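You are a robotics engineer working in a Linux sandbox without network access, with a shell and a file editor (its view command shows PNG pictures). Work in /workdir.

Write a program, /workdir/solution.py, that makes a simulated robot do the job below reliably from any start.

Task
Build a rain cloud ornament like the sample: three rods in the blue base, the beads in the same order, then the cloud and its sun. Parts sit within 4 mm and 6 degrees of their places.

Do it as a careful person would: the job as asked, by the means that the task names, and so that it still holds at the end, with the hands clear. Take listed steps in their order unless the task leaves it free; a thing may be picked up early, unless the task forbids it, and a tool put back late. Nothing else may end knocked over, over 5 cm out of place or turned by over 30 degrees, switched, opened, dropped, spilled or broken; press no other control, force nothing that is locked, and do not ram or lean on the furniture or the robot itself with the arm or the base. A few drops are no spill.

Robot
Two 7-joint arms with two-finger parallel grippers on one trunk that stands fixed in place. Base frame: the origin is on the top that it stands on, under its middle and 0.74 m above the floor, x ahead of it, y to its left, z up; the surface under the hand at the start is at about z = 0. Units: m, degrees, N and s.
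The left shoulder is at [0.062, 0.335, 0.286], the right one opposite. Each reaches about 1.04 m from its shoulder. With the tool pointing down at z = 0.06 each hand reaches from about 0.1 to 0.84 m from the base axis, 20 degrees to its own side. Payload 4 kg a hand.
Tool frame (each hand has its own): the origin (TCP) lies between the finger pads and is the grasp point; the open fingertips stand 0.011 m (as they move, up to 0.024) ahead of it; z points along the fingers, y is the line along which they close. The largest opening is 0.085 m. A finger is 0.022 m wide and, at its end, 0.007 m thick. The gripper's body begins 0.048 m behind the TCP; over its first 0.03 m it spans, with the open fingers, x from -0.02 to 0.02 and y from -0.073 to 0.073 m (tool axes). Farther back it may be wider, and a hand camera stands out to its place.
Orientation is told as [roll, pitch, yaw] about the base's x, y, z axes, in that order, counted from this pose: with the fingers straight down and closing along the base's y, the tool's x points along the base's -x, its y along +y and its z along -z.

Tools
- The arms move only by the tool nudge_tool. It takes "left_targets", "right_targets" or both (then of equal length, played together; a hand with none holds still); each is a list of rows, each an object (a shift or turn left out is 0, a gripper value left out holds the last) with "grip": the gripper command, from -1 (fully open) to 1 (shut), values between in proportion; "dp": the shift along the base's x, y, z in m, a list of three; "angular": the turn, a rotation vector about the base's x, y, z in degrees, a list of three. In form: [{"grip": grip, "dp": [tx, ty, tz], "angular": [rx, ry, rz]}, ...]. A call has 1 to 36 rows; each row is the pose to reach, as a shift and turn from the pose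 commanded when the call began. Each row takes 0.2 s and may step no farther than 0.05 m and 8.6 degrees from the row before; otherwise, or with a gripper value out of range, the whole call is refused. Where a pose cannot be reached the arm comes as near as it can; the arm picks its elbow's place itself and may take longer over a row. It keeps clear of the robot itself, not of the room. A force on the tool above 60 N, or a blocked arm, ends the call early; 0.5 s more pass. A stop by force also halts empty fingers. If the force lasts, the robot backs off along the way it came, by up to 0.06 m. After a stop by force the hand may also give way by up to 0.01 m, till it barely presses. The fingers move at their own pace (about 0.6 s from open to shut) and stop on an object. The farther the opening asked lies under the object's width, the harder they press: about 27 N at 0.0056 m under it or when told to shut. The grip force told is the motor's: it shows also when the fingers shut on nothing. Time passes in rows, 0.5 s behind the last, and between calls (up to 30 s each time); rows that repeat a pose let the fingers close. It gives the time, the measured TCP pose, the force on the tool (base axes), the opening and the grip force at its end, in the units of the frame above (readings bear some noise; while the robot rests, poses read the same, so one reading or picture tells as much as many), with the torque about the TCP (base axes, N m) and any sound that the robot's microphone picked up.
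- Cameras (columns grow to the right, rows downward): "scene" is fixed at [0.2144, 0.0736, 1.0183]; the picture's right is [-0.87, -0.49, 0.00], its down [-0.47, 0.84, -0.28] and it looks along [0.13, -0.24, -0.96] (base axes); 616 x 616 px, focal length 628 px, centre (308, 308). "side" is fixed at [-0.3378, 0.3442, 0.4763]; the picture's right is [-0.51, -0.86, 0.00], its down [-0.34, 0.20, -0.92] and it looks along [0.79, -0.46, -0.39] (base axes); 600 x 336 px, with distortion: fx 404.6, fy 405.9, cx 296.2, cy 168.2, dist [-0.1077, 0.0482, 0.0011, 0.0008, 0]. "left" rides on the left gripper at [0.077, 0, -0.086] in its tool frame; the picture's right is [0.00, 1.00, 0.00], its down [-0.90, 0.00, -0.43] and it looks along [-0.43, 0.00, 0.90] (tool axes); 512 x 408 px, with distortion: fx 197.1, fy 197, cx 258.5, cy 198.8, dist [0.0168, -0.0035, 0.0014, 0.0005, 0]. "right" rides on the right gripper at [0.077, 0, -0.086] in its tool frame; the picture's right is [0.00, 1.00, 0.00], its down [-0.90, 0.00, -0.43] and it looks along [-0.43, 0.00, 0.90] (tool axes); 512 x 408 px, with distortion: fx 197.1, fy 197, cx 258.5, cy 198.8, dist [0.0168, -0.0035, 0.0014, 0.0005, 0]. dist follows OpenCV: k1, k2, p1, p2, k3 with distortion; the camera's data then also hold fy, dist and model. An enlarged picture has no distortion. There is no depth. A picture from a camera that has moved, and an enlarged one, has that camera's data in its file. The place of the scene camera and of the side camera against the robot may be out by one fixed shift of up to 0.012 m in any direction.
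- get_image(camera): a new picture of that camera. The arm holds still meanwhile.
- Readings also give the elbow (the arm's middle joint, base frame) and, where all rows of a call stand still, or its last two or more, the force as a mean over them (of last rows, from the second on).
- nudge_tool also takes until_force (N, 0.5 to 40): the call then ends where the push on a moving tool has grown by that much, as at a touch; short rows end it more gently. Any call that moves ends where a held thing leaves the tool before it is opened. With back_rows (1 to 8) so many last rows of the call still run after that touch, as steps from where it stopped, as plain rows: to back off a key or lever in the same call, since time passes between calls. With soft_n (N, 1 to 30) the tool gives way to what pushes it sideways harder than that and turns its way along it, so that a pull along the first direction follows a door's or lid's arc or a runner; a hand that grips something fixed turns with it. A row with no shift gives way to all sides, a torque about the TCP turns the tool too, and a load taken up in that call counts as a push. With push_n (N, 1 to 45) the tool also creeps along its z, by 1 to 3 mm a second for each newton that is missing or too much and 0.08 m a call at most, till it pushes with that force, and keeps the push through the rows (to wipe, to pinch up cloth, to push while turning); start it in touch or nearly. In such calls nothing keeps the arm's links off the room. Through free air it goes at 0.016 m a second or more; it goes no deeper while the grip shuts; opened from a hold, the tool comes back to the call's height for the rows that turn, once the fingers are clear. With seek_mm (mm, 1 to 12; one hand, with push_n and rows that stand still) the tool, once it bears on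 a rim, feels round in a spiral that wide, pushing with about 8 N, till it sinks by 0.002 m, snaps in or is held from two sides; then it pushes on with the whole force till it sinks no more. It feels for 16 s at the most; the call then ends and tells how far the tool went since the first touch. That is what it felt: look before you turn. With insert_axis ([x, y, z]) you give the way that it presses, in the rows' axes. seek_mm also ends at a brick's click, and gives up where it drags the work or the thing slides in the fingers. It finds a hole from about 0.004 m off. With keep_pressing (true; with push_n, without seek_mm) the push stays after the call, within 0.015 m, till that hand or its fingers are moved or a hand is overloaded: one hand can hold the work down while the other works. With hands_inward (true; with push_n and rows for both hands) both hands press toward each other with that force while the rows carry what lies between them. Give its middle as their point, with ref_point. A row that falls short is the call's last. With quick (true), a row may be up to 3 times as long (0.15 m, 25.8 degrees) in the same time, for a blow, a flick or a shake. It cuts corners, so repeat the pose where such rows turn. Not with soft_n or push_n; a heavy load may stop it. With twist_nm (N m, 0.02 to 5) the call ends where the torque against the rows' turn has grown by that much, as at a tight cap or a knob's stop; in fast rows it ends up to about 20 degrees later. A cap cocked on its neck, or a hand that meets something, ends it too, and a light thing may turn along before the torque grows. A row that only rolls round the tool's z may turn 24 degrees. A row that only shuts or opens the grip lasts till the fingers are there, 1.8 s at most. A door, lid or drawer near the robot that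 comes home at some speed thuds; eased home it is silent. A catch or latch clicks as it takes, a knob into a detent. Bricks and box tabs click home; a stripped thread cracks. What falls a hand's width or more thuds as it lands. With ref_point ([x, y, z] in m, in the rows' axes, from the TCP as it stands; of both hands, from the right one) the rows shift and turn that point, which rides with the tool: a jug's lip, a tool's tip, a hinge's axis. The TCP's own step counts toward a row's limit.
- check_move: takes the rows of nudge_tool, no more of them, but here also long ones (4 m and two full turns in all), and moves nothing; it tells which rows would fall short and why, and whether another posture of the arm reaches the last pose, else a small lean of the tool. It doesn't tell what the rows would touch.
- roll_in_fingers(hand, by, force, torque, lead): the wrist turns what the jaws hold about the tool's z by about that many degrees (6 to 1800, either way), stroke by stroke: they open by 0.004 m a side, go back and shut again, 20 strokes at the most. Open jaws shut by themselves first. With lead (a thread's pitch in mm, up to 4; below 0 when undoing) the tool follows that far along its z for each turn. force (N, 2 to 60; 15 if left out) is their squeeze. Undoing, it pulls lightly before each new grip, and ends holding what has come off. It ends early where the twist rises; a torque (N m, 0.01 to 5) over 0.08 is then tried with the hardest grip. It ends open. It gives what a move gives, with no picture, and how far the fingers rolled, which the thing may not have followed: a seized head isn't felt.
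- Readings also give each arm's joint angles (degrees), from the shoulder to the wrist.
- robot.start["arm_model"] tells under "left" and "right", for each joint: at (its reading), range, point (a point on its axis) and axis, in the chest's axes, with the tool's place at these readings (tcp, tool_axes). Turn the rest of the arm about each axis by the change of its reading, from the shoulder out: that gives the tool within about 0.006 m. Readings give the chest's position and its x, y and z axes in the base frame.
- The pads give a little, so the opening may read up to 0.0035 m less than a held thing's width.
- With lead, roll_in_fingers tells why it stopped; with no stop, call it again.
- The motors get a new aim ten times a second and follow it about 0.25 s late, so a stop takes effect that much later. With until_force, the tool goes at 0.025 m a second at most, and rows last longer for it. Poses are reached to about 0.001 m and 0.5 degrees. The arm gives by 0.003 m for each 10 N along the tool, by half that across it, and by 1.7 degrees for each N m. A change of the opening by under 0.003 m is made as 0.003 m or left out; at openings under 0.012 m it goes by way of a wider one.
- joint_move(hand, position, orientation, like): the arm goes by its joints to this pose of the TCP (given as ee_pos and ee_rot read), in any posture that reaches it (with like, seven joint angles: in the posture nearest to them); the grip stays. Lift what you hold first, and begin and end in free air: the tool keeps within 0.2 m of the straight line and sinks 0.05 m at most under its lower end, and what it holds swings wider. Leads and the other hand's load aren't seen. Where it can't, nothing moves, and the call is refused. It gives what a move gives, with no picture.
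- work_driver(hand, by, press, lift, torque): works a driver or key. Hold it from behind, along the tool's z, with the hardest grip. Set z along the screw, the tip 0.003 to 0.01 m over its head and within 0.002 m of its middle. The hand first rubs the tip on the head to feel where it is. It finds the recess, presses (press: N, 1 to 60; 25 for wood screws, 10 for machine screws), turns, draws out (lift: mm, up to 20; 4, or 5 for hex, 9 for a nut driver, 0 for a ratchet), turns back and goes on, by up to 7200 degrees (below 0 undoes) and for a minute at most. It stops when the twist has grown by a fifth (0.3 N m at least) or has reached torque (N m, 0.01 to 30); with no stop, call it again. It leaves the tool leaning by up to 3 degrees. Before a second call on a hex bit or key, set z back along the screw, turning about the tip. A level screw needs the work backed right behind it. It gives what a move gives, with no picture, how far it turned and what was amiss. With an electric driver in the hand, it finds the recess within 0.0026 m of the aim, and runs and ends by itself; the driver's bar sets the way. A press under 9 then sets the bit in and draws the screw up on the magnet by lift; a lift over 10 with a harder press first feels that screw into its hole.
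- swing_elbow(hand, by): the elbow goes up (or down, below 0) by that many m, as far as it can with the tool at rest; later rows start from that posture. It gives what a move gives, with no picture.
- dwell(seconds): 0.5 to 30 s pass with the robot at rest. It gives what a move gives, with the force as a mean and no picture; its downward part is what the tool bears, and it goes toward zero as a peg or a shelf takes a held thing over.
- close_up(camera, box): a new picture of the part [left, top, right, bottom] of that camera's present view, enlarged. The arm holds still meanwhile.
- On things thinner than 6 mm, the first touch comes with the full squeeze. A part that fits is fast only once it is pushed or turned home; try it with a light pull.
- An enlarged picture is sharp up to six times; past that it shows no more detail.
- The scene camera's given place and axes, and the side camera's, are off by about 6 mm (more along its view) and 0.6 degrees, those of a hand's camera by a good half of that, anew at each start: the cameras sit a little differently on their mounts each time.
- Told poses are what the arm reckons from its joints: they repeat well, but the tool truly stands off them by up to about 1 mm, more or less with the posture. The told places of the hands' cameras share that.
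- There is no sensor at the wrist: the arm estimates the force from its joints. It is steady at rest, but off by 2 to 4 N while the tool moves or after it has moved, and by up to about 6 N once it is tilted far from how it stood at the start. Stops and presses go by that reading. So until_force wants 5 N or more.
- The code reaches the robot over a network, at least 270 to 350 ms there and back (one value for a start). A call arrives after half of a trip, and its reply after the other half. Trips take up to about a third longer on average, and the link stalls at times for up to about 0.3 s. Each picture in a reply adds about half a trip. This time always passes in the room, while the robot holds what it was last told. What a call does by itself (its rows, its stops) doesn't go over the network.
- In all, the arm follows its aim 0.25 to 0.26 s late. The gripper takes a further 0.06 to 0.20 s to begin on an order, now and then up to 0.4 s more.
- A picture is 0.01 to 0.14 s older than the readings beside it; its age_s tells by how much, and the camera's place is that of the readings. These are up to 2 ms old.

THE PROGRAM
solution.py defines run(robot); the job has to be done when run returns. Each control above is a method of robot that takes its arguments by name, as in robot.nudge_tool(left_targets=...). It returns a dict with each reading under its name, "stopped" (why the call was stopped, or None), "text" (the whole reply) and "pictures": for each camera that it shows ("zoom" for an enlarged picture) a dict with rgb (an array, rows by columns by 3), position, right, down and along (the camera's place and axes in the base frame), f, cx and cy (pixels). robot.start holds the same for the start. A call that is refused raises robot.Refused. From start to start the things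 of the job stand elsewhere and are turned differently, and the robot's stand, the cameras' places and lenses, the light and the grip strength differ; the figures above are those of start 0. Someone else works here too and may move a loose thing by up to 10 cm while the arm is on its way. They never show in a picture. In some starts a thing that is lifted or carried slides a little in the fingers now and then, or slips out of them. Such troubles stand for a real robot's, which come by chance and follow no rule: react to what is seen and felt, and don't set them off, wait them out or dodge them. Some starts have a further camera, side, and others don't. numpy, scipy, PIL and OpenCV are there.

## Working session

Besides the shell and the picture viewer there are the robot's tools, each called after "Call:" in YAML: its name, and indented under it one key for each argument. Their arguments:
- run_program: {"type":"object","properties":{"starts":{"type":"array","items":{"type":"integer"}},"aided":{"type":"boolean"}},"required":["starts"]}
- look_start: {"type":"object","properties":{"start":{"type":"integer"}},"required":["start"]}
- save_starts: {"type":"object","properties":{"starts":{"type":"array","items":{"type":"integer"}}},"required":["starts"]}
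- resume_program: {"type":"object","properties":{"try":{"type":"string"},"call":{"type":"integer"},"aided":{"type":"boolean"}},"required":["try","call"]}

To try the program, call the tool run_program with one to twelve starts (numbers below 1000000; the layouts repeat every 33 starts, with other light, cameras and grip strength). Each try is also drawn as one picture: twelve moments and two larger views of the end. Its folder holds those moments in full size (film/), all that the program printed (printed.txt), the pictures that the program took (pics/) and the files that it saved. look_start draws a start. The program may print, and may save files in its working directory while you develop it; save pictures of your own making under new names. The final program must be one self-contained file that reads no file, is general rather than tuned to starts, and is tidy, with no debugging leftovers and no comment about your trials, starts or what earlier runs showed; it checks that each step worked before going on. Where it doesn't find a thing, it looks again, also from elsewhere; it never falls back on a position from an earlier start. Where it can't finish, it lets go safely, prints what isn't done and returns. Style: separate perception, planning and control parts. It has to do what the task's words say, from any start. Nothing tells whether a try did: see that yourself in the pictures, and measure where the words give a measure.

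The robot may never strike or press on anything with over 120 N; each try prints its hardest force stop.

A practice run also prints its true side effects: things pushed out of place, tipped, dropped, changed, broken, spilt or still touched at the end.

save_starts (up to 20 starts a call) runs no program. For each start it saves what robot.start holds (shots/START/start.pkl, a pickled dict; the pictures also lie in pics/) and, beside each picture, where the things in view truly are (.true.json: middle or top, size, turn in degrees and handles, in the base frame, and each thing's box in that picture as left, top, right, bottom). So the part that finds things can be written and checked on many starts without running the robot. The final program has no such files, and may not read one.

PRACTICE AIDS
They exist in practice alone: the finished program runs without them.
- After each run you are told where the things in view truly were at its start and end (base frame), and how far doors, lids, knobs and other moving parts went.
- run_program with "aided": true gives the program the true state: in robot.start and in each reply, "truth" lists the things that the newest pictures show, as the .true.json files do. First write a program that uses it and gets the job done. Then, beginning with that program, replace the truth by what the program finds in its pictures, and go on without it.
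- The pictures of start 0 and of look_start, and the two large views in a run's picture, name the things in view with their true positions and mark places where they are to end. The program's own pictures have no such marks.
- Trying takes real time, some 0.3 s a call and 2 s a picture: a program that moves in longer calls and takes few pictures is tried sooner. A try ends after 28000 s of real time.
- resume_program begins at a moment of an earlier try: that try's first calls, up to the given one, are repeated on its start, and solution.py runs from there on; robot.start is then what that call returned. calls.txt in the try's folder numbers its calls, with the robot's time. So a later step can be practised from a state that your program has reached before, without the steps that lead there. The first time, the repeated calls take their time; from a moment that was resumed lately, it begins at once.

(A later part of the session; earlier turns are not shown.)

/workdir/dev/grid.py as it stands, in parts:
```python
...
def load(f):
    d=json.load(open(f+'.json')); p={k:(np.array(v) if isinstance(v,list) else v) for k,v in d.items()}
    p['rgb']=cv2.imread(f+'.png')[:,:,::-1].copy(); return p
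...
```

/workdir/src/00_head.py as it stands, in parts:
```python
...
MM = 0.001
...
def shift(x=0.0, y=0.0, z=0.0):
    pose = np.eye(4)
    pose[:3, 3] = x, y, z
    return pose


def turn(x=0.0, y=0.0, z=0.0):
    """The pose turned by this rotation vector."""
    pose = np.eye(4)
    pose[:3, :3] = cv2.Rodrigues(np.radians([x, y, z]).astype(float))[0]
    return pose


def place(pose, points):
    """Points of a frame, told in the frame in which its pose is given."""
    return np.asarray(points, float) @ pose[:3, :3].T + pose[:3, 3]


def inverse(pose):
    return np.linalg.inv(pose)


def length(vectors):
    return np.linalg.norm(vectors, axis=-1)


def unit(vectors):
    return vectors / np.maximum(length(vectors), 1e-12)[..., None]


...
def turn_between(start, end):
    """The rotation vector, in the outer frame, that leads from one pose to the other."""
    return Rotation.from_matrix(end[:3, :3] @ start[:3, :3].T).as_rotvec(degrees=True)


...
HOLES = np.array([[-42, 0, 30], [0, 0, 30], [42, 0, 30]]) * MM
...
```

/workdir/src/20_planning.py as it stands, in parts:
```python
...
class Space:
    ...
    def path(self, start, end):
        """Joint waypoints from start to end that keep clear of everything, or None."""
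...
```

View /workdir/view/a.png

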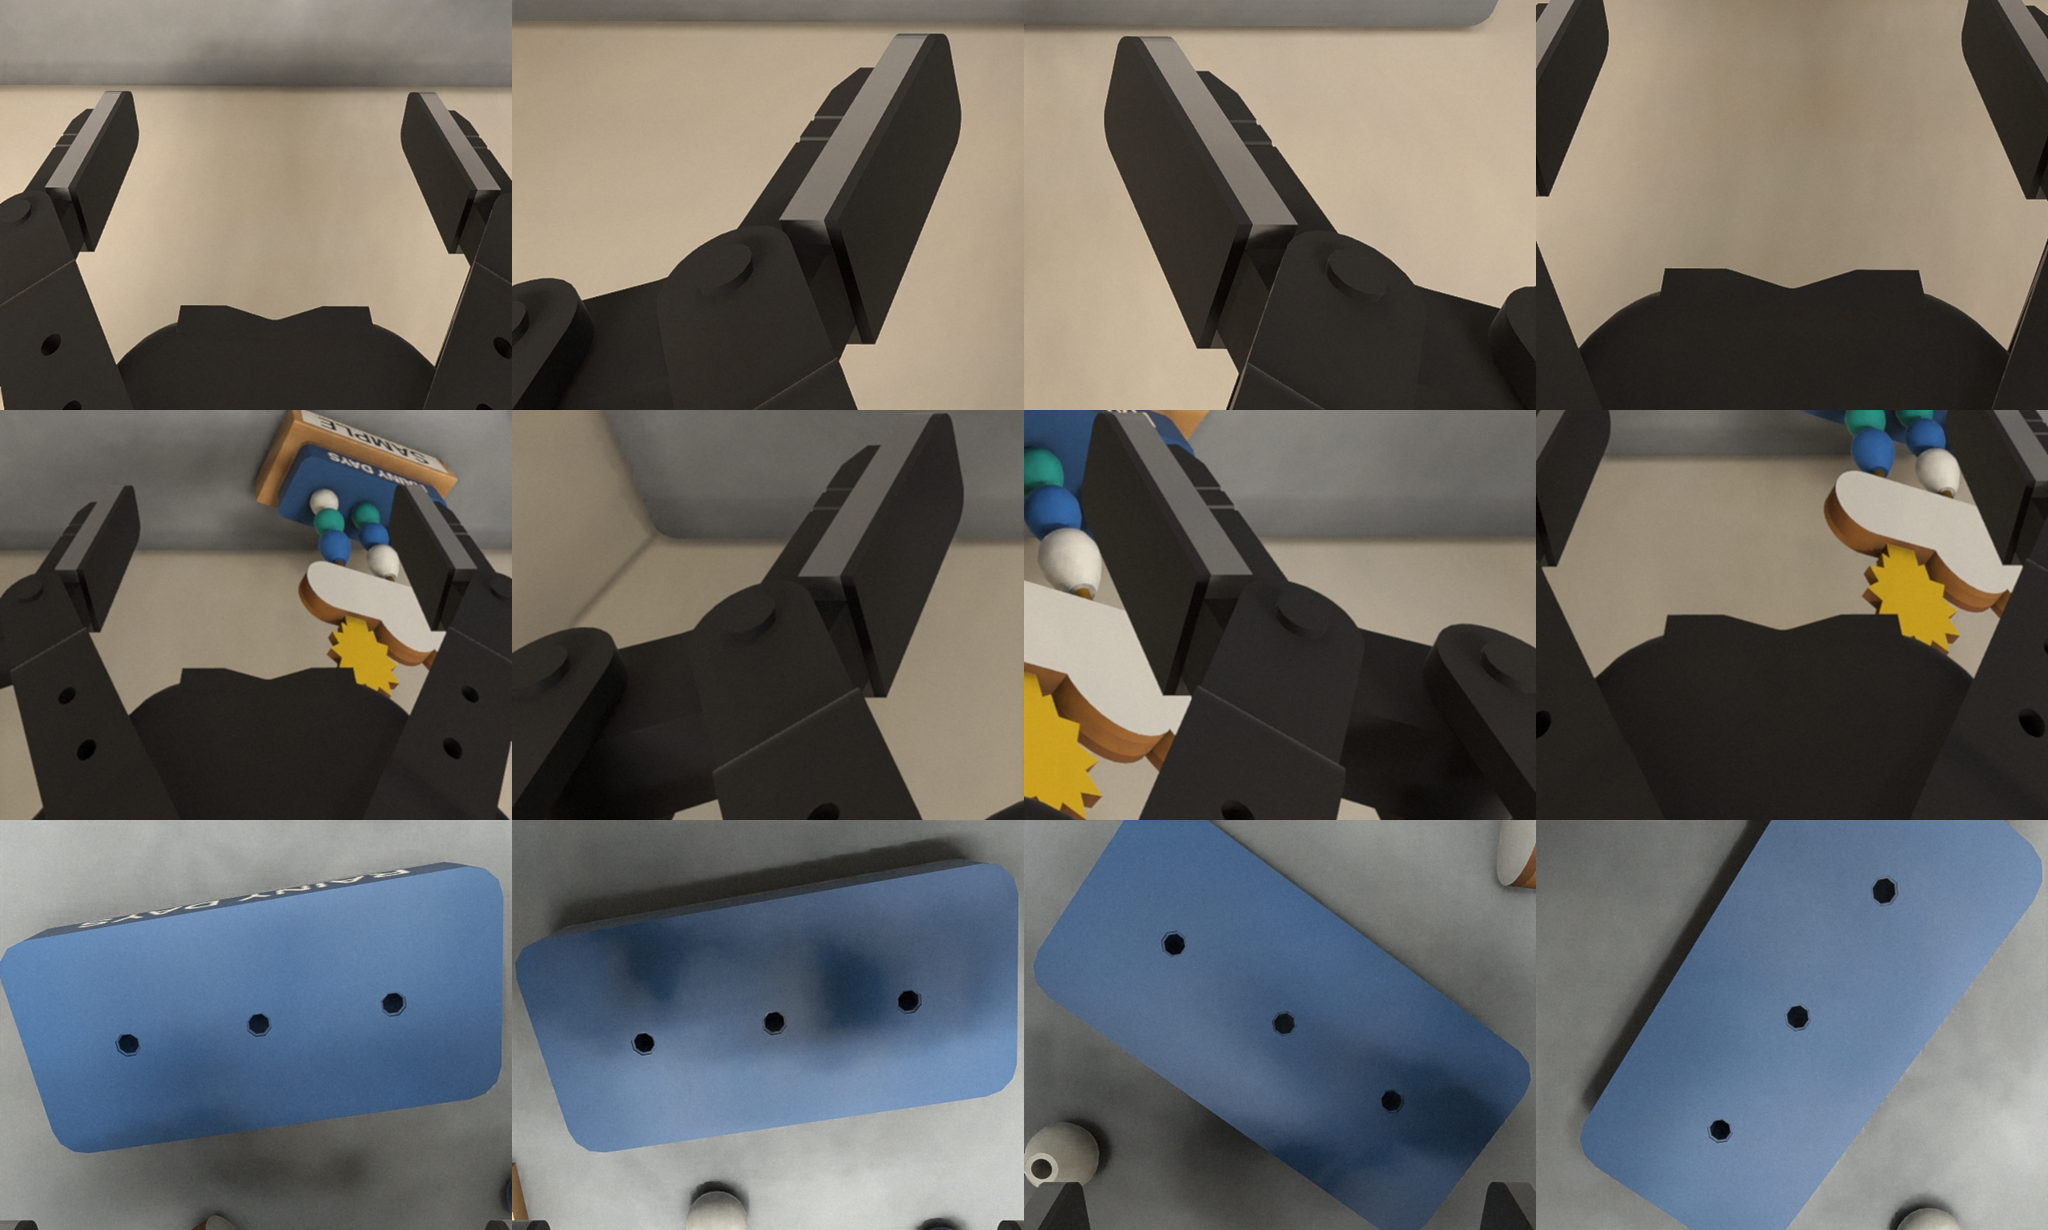

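```bash
cd /workdir; cat > dev/mv.py <<'E'
import pickle,sys
exec(open('/workdir/src/00_head.py').read())
from scipy.optimize import least_squares
np.set_printoptions(precision=2,suppress=True,linewidth=150)
def campose(p):
    T=shift(*p['position']);T[:3,:3]=Rotation.from_matrix(np.c_[p['right'],p['down'],p['along']]).as_matrix();return T
def holes(p):
    im=cv2.GaussianBlur(p['rgb'].astype(np.float32),(0,0),0.8)
    b=im[...,2]; bg=cv2.medianBlur(p['rgb'],61).astype(np.float32)
    m=(b<0.45*bg[...,2])&(bg[...,2]>1.25*bg[...,0])
    m=cv2.morphologyEx(m.astype(np.uint8),cv2.MORPH_OPEN,np.ones((5,5),np.uint8))
    n,l,st,c=cv2.connectedComponentsWithStats(m)
    return np.array([c[i]+0.5 for i in range(1,n) if 150<st[i,4]<700 and 0.7<st[i,2]/st[i,3]<1.4])
def D(x): return shift(*(x[:3]*MM))@turn(*x[3:6])
if __name__=='__main__':
  out={}
  for s in (0,8,9,19,25,27):
    d=pickle.load(open(f'/workdir/runs/006_start{s}/log.pkl','rb'))
    for h in ('left','right'):
        E=[e for e in d['log'] if e['hand']==h]
        M=np.array([inverse(e['pose'])@campose(e['pic']) for e in E])
        rv=Rotation.from_matrix(M[:,:3,:3]).as_euler('zyx',degrees=True)
        obs=[]
        for e in E:
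            if e['tag']!='holes':continue
            p=e['pic'];T=campose(p);H=holes(p)
            if len(H)<3:continue
            c=place(inverse(T)@d['base'],HOLES);uv=c[:,:2]/c[:,2:]*p['f']+[p['cx'],p['cy']]
            obs.append((p,T,H[[np.argmin(length(H-u)) for u in uv]]))
        def res(x):
            B=d['base']@shift(*(x[6:9]*MM))@turn(z=x[9]);r=[]
            for p,T,H in obs:
                c=place(inverse(T@D(x))@B,HOLES*[x[10]/42,1,1]); r.append(((c[:,:2]/c[:,2:]*p['f']+[p['cx'],p['cy']]-H)*c[:,2:]/p['f']/MM).ravel())
            return np.concatenate(r)
        r=least_squares(res,np.r_[np.zeros(10),42.])
        out[s,h]=r.x
        print(s,h,len(obs),'cam',r.x[:6],'base',r.x[6:],'rms %.2f'%np.sqrt(np.mean(r.fun**2)),'told',M[:,:3,3].mean(0)*1000,rv.mean(0),M[:,:3,3].std(0)*1000)
  pickle.dump(out,open('/workdir/dev/mv.pkl','wb'))
E
python3 dev/mv.py
```

```text
0 left 6 cam [-1.69 -3.77  0.34  0.03 -0.25 -0.48] base [ 1.03  0.14 -1.01  0.6  42.1 ] rms 0.08 told [ 76.93   0.   -85.79] [ 90.08 -25.48   0.03] [0.31 0.2  0.2 ]
0 right 7 cam [-5.2  -1.65  4.41 -0.65 -0.09 -0.26] base [-0.04 -0.95 -0.53  0.74 41.95] rms 0.10 told [ 76.7    0.19 -86.71] [ 90.06 -25.46   0.03] [0.53 0.33 0.08]
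8 left 7 cam [-1.57 -0.36  6.67  0.34 -0.2  -0.14] base [ 0.68 -0.59 -1.17 -0.25 41.98] rms 0.17 told [ 76.76  -0.01 -85.89] [ 90.06 -25.46   0.02] [0.3  0.61 0.16]
8 right 7 cam [ 4.14 -1.53  1.16  0.54 -0.08  0.13] base [ 1.7  -0.37  1.41 -0.78 42.02] rms 0.11 told [ 76.73  -0.09 -86.78] [ 90.03 -25.5    0.1 ] [0.41 0.61 0.2 ]
9 left 7 cam [-0.64 -2.12  1.93 -0.14 -0.03 -0.37] base [-0.02 -0.68 -1.13  0.64 41.88] rms 0.13 told [ 76.62   0.17 -85.84] [ 90.07 -25.48   0.03] [0.31 0.56 0.2 ]
9 right 6 cam [ 0.25  0.84 -7.9  -0.15 -0.08  0.44] base [-0.31  1.23  7.65  0.37 42.13] rms 0.14 told [ 76.66  -0.23 -87.07] [ 90.1  -25.45   0.07] [0.44 0.49 0.31]
19 left 7 cam [-0.7   0.06  0.48 -0.14  0.05 -0.04] base [ 0.68  0.97 -0.99 -0.24 42.07] rms 0.15 told [ 76.82   0.12 -85.96] [ 90.04 -25.5    0.04] [0.47 0.45 0.28]
19 right 7 cam [-0.49  0.19 -5.98 -0.04  0.07  0.02] base [ 0.23 -0.45  0.22 -0.36 42.07] rms 0.10 told [ 76.93  -0.42 -86.72] [ 90.06 -25.49   0.04] [0.52 0.34 0.27]
25 left 8 cam [-0.23 -3.95 -6.86 -0.18 -0.25 -0.05] base [ 0.42  0.21 -1.45  0.28 42.03] rms 0.08 told [ 76.73  -0.04 -85.87] [ 90.01 -25.5   -0.  ] [0.55 0.42 0.23]
25 right 7 cam [ 0.86  1.85  0.01  0.02 -0.09  0.19] base [-0.63  0.64 -0.26 -0.03 41.89] rms 0.06 told [ 77.1   -0.04 -86.97] [ 90.01 -25.53   0.01] [0.55 0.6  0.14]
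27 left 8 cam [ 2.23 -7.59 29.03  0.51  0.31 -1.02] base [ -0.32  -1.03 -14.22   0.6   36.83] rms 4.23 told [ 76.83  -0.12 -85.81] [ 90.   -25.49  -0.02] [0.45 0.57 0.2 ]
27 right 6 cam [ 0.93  3.81  7.3  -0.39 -0.22 -0.21] base [-0.75  0.7  -0.3   0.74 42.06] rms 0.08 told [ 76.78   0.22 -86.96] [ 90.01 -25.5   -0.02] [0.7  0.48 0.15]
```

```bash
cd /workdir; python3 - <<'E'
import sys;sys.path.insert(0,'dev')
from mv import *
for s in (0,25):
    d=pickle.load(open(f'/workdir/runs/006_start{s}/log.pkl','rb'))
    for e in d['log']:
        if e['tag'] in('l','r'):continue
        T=campose(e['pic']);print(s,e['hand'],e['tag'],e['pose'][:3,3],(T[:3,3]-place(e['pose'],[0.0768,0,-0.0864]))*1000, turn_between(e['pose']@turn(y=-25.48)@turn(z=90),T))
E
```

```text
0 left all [0.54 0.04 0.31] [-0.3 -0.1 -0.6] [ 0.01  0.09 -0.08]
0 left palm [0.54 0.04 0.31] [-0.3 -0.2 -0.6] [ 0.    0.08 -0.1 ]
0 right all [ 0.49 -0.41  0.3 ] [0.65 0.35 0.33] [ 0.05  0.08 -0.03]
0 right palm [ 0.49 -0.41  0.3 ] [0.65 0.35 0.33] [ 0.05  0.08 -0.03]
0 left holes [ 0.51 -0.1   0.13] [-0.45 -0.25 -0.77] [ 0.04  0.12 -0.15]
0 left holes [ 0.49 -0.08  0.13] [-0.35 -0.5  -0.4 ] [ 0.06  0.06 -0.02]
0 left holes [ 0.47 -0.1   0.13] [-0.3  -0.23 -0.5 ] [ 0.04  0.06 -0.04]
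0 left holes [ 0.49 -0.12  0.13] [-0.13 -0.25 -0.37] [ 0.05  0.11 -0.09]
0 left holes [ 0.46 -0.14  0.1 ] [-0.21 -0.26 -0.56] [-0.06  0.06 -0.  ]
0 left holes [ 0.5  -0.1   0.11] [ 0.14 -0.19 -0.62] [ 0.02  0.1  -0.06]
0 left holes [ 0.46 -0.08  0.23] [ 0.21 -0.29 -0.73] [0.01 0.11 0.04]
0 left holes [ 0.44 -0.05  0.13] [-0.18 -0.08 -1.13] [ 0.04  0.13 -0.15]
0 right holes [ 0.5  -0.08  0.13] [0.32 0.24 0.17] [ 0.04  0.08 -0.06]
0 right holes [ 0.47 -0.1   0.13] [0.23 0.22 0.37] [ 0.05  0.04 -0.12]
0 right holes [ 0.49 -0.12  0.13] [0.59 0.46 0.3 ] [ 0.02  0.06 -0.11]
0 right holes [ 0.51 -0.11  0.13] [0.59 0.06 0.23] [-0.01  0.05 -0.06]
0 right holes [ 0.51 -0.15  0.1 ] [0.08 0.4  0.54] [-0.02  0.07  0.  ]
0 right holes [ 0.49 -0.1   0.11] [0.83 0.45 0.26] [-0.03  0.04 -0.09]
0 right holes [ 0.46 -0.12  0.23] [0.55 0.49 0.2 ] [0.02 0.12 0.06]
0 right holes [ 0.43 -0.14  0.13] [0.34 0.28 0.43] [ 0.05  0.07 -0.1 ]
25 left all [0.54 0.07 0.31] [ 0.55 -0.35 -0.43] [ 0.03 -0.09 -0.03]
25 left palm [0.54 0.07 0.31] [ 0.55 -0.35 -0.53] [ 0.03 -0.09 -0.  ]
25 right all [ 0.46 -0.47  0.28] [-0.75  0.53  0.63] [-0.07 -0.09 -0.06]
25 right palm [ 0.46 -0.47  0.28] [-0.75  0.53  0.63] [-0.07 -0.1  -0.05]
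25 left holes [ 0.35 -0.12  0.13] [ 0.99  0.01 -0.47] [ 0.01 -0.08 -0.05]
25 left holes [ 0.34 -0.1   0.13] [ 0.68 -0.19 -1.  ] [ 0.03 -0.07 -0.04]
25 left holes [ 0.32 -0.11  0.13] [ 0.71  0.   -0.57] [-0.09 -0.07 -0.01]
25 left holes [ 0.33 -0.14  0.13] [ 0.45 -0.18 -0.7 ] [ 0.02 -0.05  0.  ]
25 left holes [ 0.29 -0.14  0.1 ] [ 0.3  -0.47 -0.38] [-0.05 -0.13  0.06]
25 left holes [ 0.34 -0.11  0.11] [ 0.89 -0.27 -0.3 ] [ 0.03 -0.05  0.  ]
25 left holes [ 0.31 -0.08  0.23] [ 0.44 -0.52 -0.43] [ 0.04 -0.07 -0.04]
25 left holes [ 0.3  -0.06  0.13] [ 0.24 -0.32 -0.83] [ 0.04 -0.07 -0.05]
25 right holes [ 0.34 -0.1   0.13] [-0.52  0.31  0.73] [ 0.01 -0.1  -0.01]
25 right holes [ 0.31 -0.11  0.13] [-0.5   0.41  0.33] [-0.08 -0.09  0.04]
25 right holes [ 0.33 -0.14  0.13] [-0.57  0.    0.77] [-0.06 -0.07 -0.07]
25 right holes [ 0.35 -0.12  0.13] [-0.51  0.37  0.5 ] [-0.04 -0.11  0.02]
25 right holes [ 0.36 -0.15  0.1 ] [-0.8   0.39  0.62] [-0.03 -0.1   0.05]
25 right holes [ 0.33 -0.11  0.11] [-0.6   0.49  0.3 ] [-0.1  -0.07 -0.02]
25 right holes [ 0.3  -0.14  0.23] [-0.67  0.9   0.47] [-0.07 -0.05  0.1 ]
25 right holes [ 0.28 -0.16  0.13] [-1.13  0.29  0.6 ] [-0.03 -0.11 -0.03]
```

```bash
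cd /workdir; cat > dev/fing.py <<'E'
import sys;sys.path.insert(0,'dev')
from mv import *
MOUNT=shift(0.0768,0,-0.0864)@turn(y=-25.48)@turn(z=90)
ref=pickle.load(open('dev/mv.pkl','rb'))
good=[(0,'left'),(0,'right'),(8,'left'),(9,'left'),(19,'left'),(19,'right'),(25,'left'),(25,'right'),(27,'right')]
pics={}
for s in (0,8,9,19,25,27):
    for e in pickle.load(open(f'/workdir/runs/006_start{s}/log.pkl','rb'))['log']:
        if e['tag'] in('l','r','palm','all'): pics.setdefault((s,e['hand']),[]).append(e['pic']); 
        if e['tag']=='l':print(e['opening'],end=' ')
def back(p,x,uv,axis,val):
    T=MOUNT@D(x); r=T[:3,:3]@[(uv[0]+.5-p['cx'])/p['f'],(uv[1]+.5-p['cy'])/p['f'],1]
    return T[:3,3]+r*(val-T[axis,3])/r[axis]
P=pics[0,'left'];x0=ref[0,'left']
segs=[(1,(444,140),(367,335),0,-0.011),(1,(439,50),(447,100),1,-0.0427),(1,(340,344),(360,344),0,-0.011),
(1,(312,98),(232,220),0,-0.007),(1,(77,299),(150,279),0,-0.007),
(3,(134,268),(186,268),2,-0.0488),(3,(197,270),(248,286),0,-0.0125),(0,(82,275),(112,352),0,0.019),(1,(330,80),(345,70),0,-0.005)][:8]
S=np.array([[back(P[k],x0,a,ax,v),back(P[k],x0,b,ax,v)] for k,a,b,ax,v in segs])/MM
print(S.reshape(-1,6))
def pr(p,x,X):
    c=place(inverse(MOUNT@D(x)),X*MM);return c[...,:2]/c[...,2:]*p['f']+[p['cx']-.5,p['cy']-.5]
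def measure(S,X,R):
    obs=[]
    for ci,k in enumerate(good):
        for p in pics[k]:
            g=cv2.GaussianBlur(p['rgb'].astype(np.float32).mean(2),(0,0),0.8)
            for si,s in enumerate(S):
                for m in (1,-1):
                    a,b=pr(p,X[ci],s*[1,m,1]);n=unit((b-a)[::-1]*[1,-1]);uv=np.linspace(a,b,12)
                    uv=uv[(uv>R+2).all(1)&(uv<np.array([510,408])-R).all(1)]
                    if len(uv)<3:continue
                    t=np.arange(-R,R+.1,.5);q=(uv[:,None]+t[:,None]*n).astype(np.float32)
                    d=np.abs(np.gradient(cv2.remap(g,q[...,0],q[...,1],cv2.INTER_CUBIC),axis=1));j=d[:,1:-1].argmax(1)+1;i=np.arange(len(j))
                    o=t[j]+.5*np.clip(.5*(d[i,j-1]-d[i,j+1])/(d[i,j-1]-2*d[i,j]+d[i,j+1]-1e-9),-1,1)
                    obs.append((ci,p,si,m,uv+o[:,None]*n))
    return obs
X0=np.array([ref[k][:6] for k in good]);X=X0.copy();S0=S.copy()
for R in (7,4,3):
    obs=measure(S,X,R)
    def res(v,parts=False):
        s=v[:S.size].reshape(S.shape);x=v[S.size:].reshape(X.shape);r=[]
        for ci,p,si,m,uv in obs:
            a,b=pr(p,x[ci],s[si]*[1,m,1]);r.append((uv-a)@unit((b-a)[::-1]*[1,-1]))
        if parts:return r
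        return np.concatenate([np.concatenate(r)/0.5,((x-X0)/[.2,.2,.4,.06,.06,.1]).ravel(),((s-S0)/3).ravel()])
    r=least_squares(res,np.r_[S.ravel(),X.ravel()],loss='soft_l1',max_nfev=15)
    S=r.x[:S.size].reshape(S.shape);X=r.x[S.size:].reshape(X.shape)
print(S.reshape(-1,6).round(2).tolist());print(X-X0)
rr=res(r.x,True)
for si in range(len(S)):print(si,np.median(np.abs(np.concatenate([a for a,o in zip(rr,obs) if o[2]==si]))))
pickle.dump(dict(zip(good,X)),open('dev/fing.pkl','wb'))
E
time python3 dev/fing.py
```

```text
0.0853 0.0853 0.0851 0.0851 0.0852 0.0852 0.0853 0.0853 0.0852 0.0852 0.0853 0.0853 [[-11.   -42.76   7.1  -11.   -42.22 -26.07]
 [  4.52 -42.7   11.2   -5.75 -42.7   10.9 ]
 [-11.   -45.13 -27.24 -11.   -42.63 -27.22]
 [ -7.   -66.65  12.46  -7.   -66.14 -12.45]
 [ -7.   -78.91 -24.45  -7.   -71.57 -21.6 ]
 [  9.56 -14.53 -48.8    9.69  -8.11 -48.8 ]
 [-12.5   -8.33 -37.82 -12.5   -0.11 -39.97]
 [ 19.   -29.26 -49.71  19.   -21.16 -59.16]]
[[-10.25, -42.43, 7.09, -10.56, -42.53, -26.07], [4.35, -43.89, 13.34, -5.89, -43.54, 12.54], [-11.92, -42.74, -25.82, -11.05, -42.0, -26.3], [-1.29, -62.62, 12.46, -1.28, -62.66, -12.45], [-9.12, -75.72, -19.73, -6.24, -72.0, -21.25], [5.56, -14.45, -46.41, 5.7, -8.03, -46.49], [-5.95, -8.84, -40.66, -5.98, -0.63, -42.77], [14.13, -29.33, -49.65, 13.67, -21.23, -59.1]]
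[[ 0.35 -0.01  0.35  0.03 -0.19  0.43]
 [-0.31  0.45 -1.15  0.27 -0.07  0.03]
 [-2.02 -0.2   0.52  0.01  0.57 -0.12]
 [ 0.15  0.22 -0.67 -0.05 -0.07  0.21]
 [ 0.26 -0.13  0.73 -0.2  -0.07  0.02]
 [-0.57  0.2   0.19  0.1   0.11  0.08]
 [-0.58  0.26  0.18  0.14  0.16  0.1 ]
 [ 1.4  -1.01 -0.77 -0.63 -0.39  0.44]
 [ 0.05 -0.26 -0.6  -0.39 -0.09  0.3 ]]
0 0.3768654626569104
1 0.13444214812063193
2 0.7186888176829757
3 0.6486852435412542
4 1.2852255170550912
5 0.17536258639964866
6 1.482382641191733
7 0.24840141549460792
real	0m37.484s
user	0m41.664s
sys	0m0.068s
```

```bash
cd /workdir && ls -la . src dev runs && cat src/00_head.py
```

```text
.:
total 60
drwxr-xr-x  9 agent agent  4096 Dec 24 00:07 .
drwxr-xr-x 22 root  root   4096 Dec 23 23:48 ..
drwxr-xr-x  2 agent agent  4096 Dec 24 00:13 dev
drwxr-xr-x  2 agent agent  4096 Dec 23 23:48 pics
drwxr-xr-x 11 agent agent  4096 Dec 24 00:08 runs
drwxr-xr-x 35 agent agent  4096 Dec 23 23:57 shots
-rw-r--r--  1 agent agent 20834 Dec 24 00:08 solution.py
drwxr-xr-x  2 agent agent  4096 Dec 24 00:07 src
drwxr-xr-x  3 agent agent  4096 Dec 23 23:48 start0
drwxr-xr-x  2 agent agent  4096 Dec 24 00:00 view

dev:
total 52
drwxr-xr-x 2 agent agent 4096 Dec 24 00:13 .
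drwxr-xr-x 9 agent agent 4096 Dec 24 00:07 ..
-rw-r--r-- 1 agent agent 3102 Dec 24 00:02 base.py
-rw-r--r-- 1 agent agent  889 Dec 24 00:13 fing.pkl
-rw-r--r-- 1 agent agent 2954 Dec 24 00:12 fing.py
-rw-r--r-- 1 agent agent 1134 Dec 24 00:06 grid.py
-rw-r--r-- 1 agent agent 2806 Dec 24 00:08 job_calib.py
-rw-r--r-- 1 agent agent  626 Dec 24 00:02 k0.py
-rw-r--r-- 1 agent agent  603 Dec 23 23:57 mont.py
-rw-r--r-- 1 agent agent 1621 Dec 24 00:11 mv.pkl
-rw-r--r-- 1 agent agent 2029 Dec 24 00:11 mv.py
-rw-r--r-- 1 agent agent 1001 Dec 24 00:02 rect.py
-rw-r--r-- 1 agent agent  887 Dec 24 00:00 sheet.py

runs:
total 44
drwxr-xr-x 11 agent agent 4096 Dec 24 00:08 .
drwxr-xr-x  9 agent agent 4096 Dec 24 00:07 ..
drwxr-xr-x  4 agent agent 4096 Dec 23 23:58 003_start0
drwxr-xr-x  4 agent agent 4096 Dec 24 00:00 004_start0
drwxr-xr-x  4 agent agent 4096 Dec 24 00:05 005_start0
drwxr-xr-x  4 agent agent 4096 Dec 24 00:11 006_start0
drwxr-xr-x  4 agent agent 4096 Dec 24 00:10 006_start19
drwxr-xr-x  4 agent agent 4096 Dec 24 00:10 006_start25
drwxr-xr-x  4 agent agent 4096 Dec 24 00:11 006_start27
drwxr-xr-x  4 agent agent 4096 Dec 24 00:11 006_start8
drwxr-xr-x  4 agent agent 4096 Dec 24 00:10 006_start9

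src:
total 28
drwxr-xr-x 2 agent agent  4096 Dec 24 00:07 .
drwxr-xr-x 9 agent agent  4096 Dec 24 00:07 ..
-rw-r--r-- 1 agent agent  3747 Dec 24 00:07 00_head.py
-rw-r--r-- 1 agent agent 11467 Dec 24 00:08 20_planning.py
-rw-r--r-- 1 agent agent  2814 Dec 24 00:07 30_control.py
"""Builds the rain cloud ornament after its sample: rods, beads, cloud and sun."""
import itertools
from dataclasses import dataclass

import cv2
import numpy as np
from scipy import ndimage
from scipy.spatial.transform import Rotation

# ======================================================================================
# Geometry and the shapes of the parts (metres, degrees; a pose is a 4 x 4 matrix)
# ======================================================================================

MM = 0.001
UP = np.array([0.0, 0.0, 1.0])


def shift(x=0.0, y=0.0, z=0.0):
    pose = np.eye(4)
    pose[:3, 3] = x, y, z
    return pose


def turn(x=0.0, y=0.0, z=0.0):
    """The pose turned by this rotation vector."""
    pose = np.eye(4)
    pose[:3, :3] = cv2.Rodrigues(np.radians([x, y, z]).astype(float))[0]
    return pose


def place(pose, points):
    """Points of a frame, told in the frame in which its pose is given."""
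    return np.asarray(points, float) @ pose[:3, :3].T + pose[:3, 3]


def inverse(pose):
    return np.linalg.inv(pose)


def length(vectors):
    return np.linalg.norm(vectors, axis=-1)


def unit(vectors):
    return vectors / np.maximum(length(vectors), 1e-12)[..., None]


def bearing(vector):
    return np.degrees(np.arctan2(vector[1], vector[0]))


def angle_between(a, b):
    return np.degrees(np.arccos(np.clip(unit(a) @ unit(b), -1, 1)))


def turn_between(start, end):
    """The rotation vector, in the outer frame, that leads from one pose to the other."""
    return Rotation.from_matrix(end[:3, :3] @ start[:3, :3].T).as_rotvec(degrees=True)


def raised(pose, height):
    return shift(z=height) @ pose


def straight_line(start, end, step=0.04, turn_step=7.5):
    """Evenly spaced poses after start, up to and including end."""
    way, spin = end[:3, 3] - start[:3, 3], turn_between(start, end)
    count = int(max(length(way) / step, length(spin) / turn_step)) + 1
    bare = shift(*-start[:3, 3]) @ start
    return [shift(*(start[:3, 3] + way * part)) @ turn(*(spin * part)) @ bare
            for part in np.arange(1, count + 1) / count]


TOOL_DOWN = turn(y=180)

# Every part's frame has its origin in the middle of its foot, z up and x along its length.
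# The lettered front of the base looks along -y, and the cloud's slot is at its +x end.
BASE_SIZE = np.array([150, 72, 30]) * MM
HOLES = np.array([[-42, 0, 30], [0, 0, 30], [42, 0, 30]]) * MM
HOLE_DEPTH = 24 * MM
ROD_LENGTH = 132 * MM
BEAD_HEIGHT = 27 * MM
BEAD_BELLY = 9 * MM
POCKET_DEPTH = 16 * MM
SLOT = np.array([48, 0, 36]) * MM
SLOT_DEPTH = 14 * MM

# Rounded boxes that enclose each kind of thing: middle, half sizes, rounding (mm).
SOLIDS = {
    "base": [((0, 0, 15), (75, 36, 15), 0)],
    "rod": [((0, 0, 66), (0, 0, 63), 3)],
    "bead": [((0, 0, 13), (0, 0, 3), 12.5)],
    "cloud": [((0, 0, 18), (72.5, 7.5, 18), 0), ((-13, 0, 45), (38, 7.5, 13), 0)],
    "sun": [((0, 0, 39), (19, 3, 19), 0), ((0, 0, 10), (7, 3, 10), 0)],
    "holder": [((0, 0, 13), (85, 65, 13), 0), ((-10, 50, 20), (63, 13, 20), 0)],
    "board": [((0, 0, 6), (75, 75, 6), 0)] + [((x, y, 14), (0, 0, 4), 2.5)
                                              for x in (-48, 0, 48) for y in (-48, 0, 48)],
    "sample": [((0, 0, 32), (92, 52, 32), 0), ((0, 0, 150), (75, 15, 92), 0)],
}


@dataclass(eq=False)
class Thing:
    kind: str
    pose: np.ndarray
    colour: str = ""

    @property
    def middle(self):
        return place(self.pose, np.array(SOLIDS[self.kind][0][0]) * MM)

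    @property
    def lean(self):
        return angle_between(self.pose[:3, 2], UP)

    def __str__(self):
        return f"{self.colour} {self.kind}".strip()


class Setback(Exception):
    """A step did not work out; the scene has to be looked at afresh."""
```

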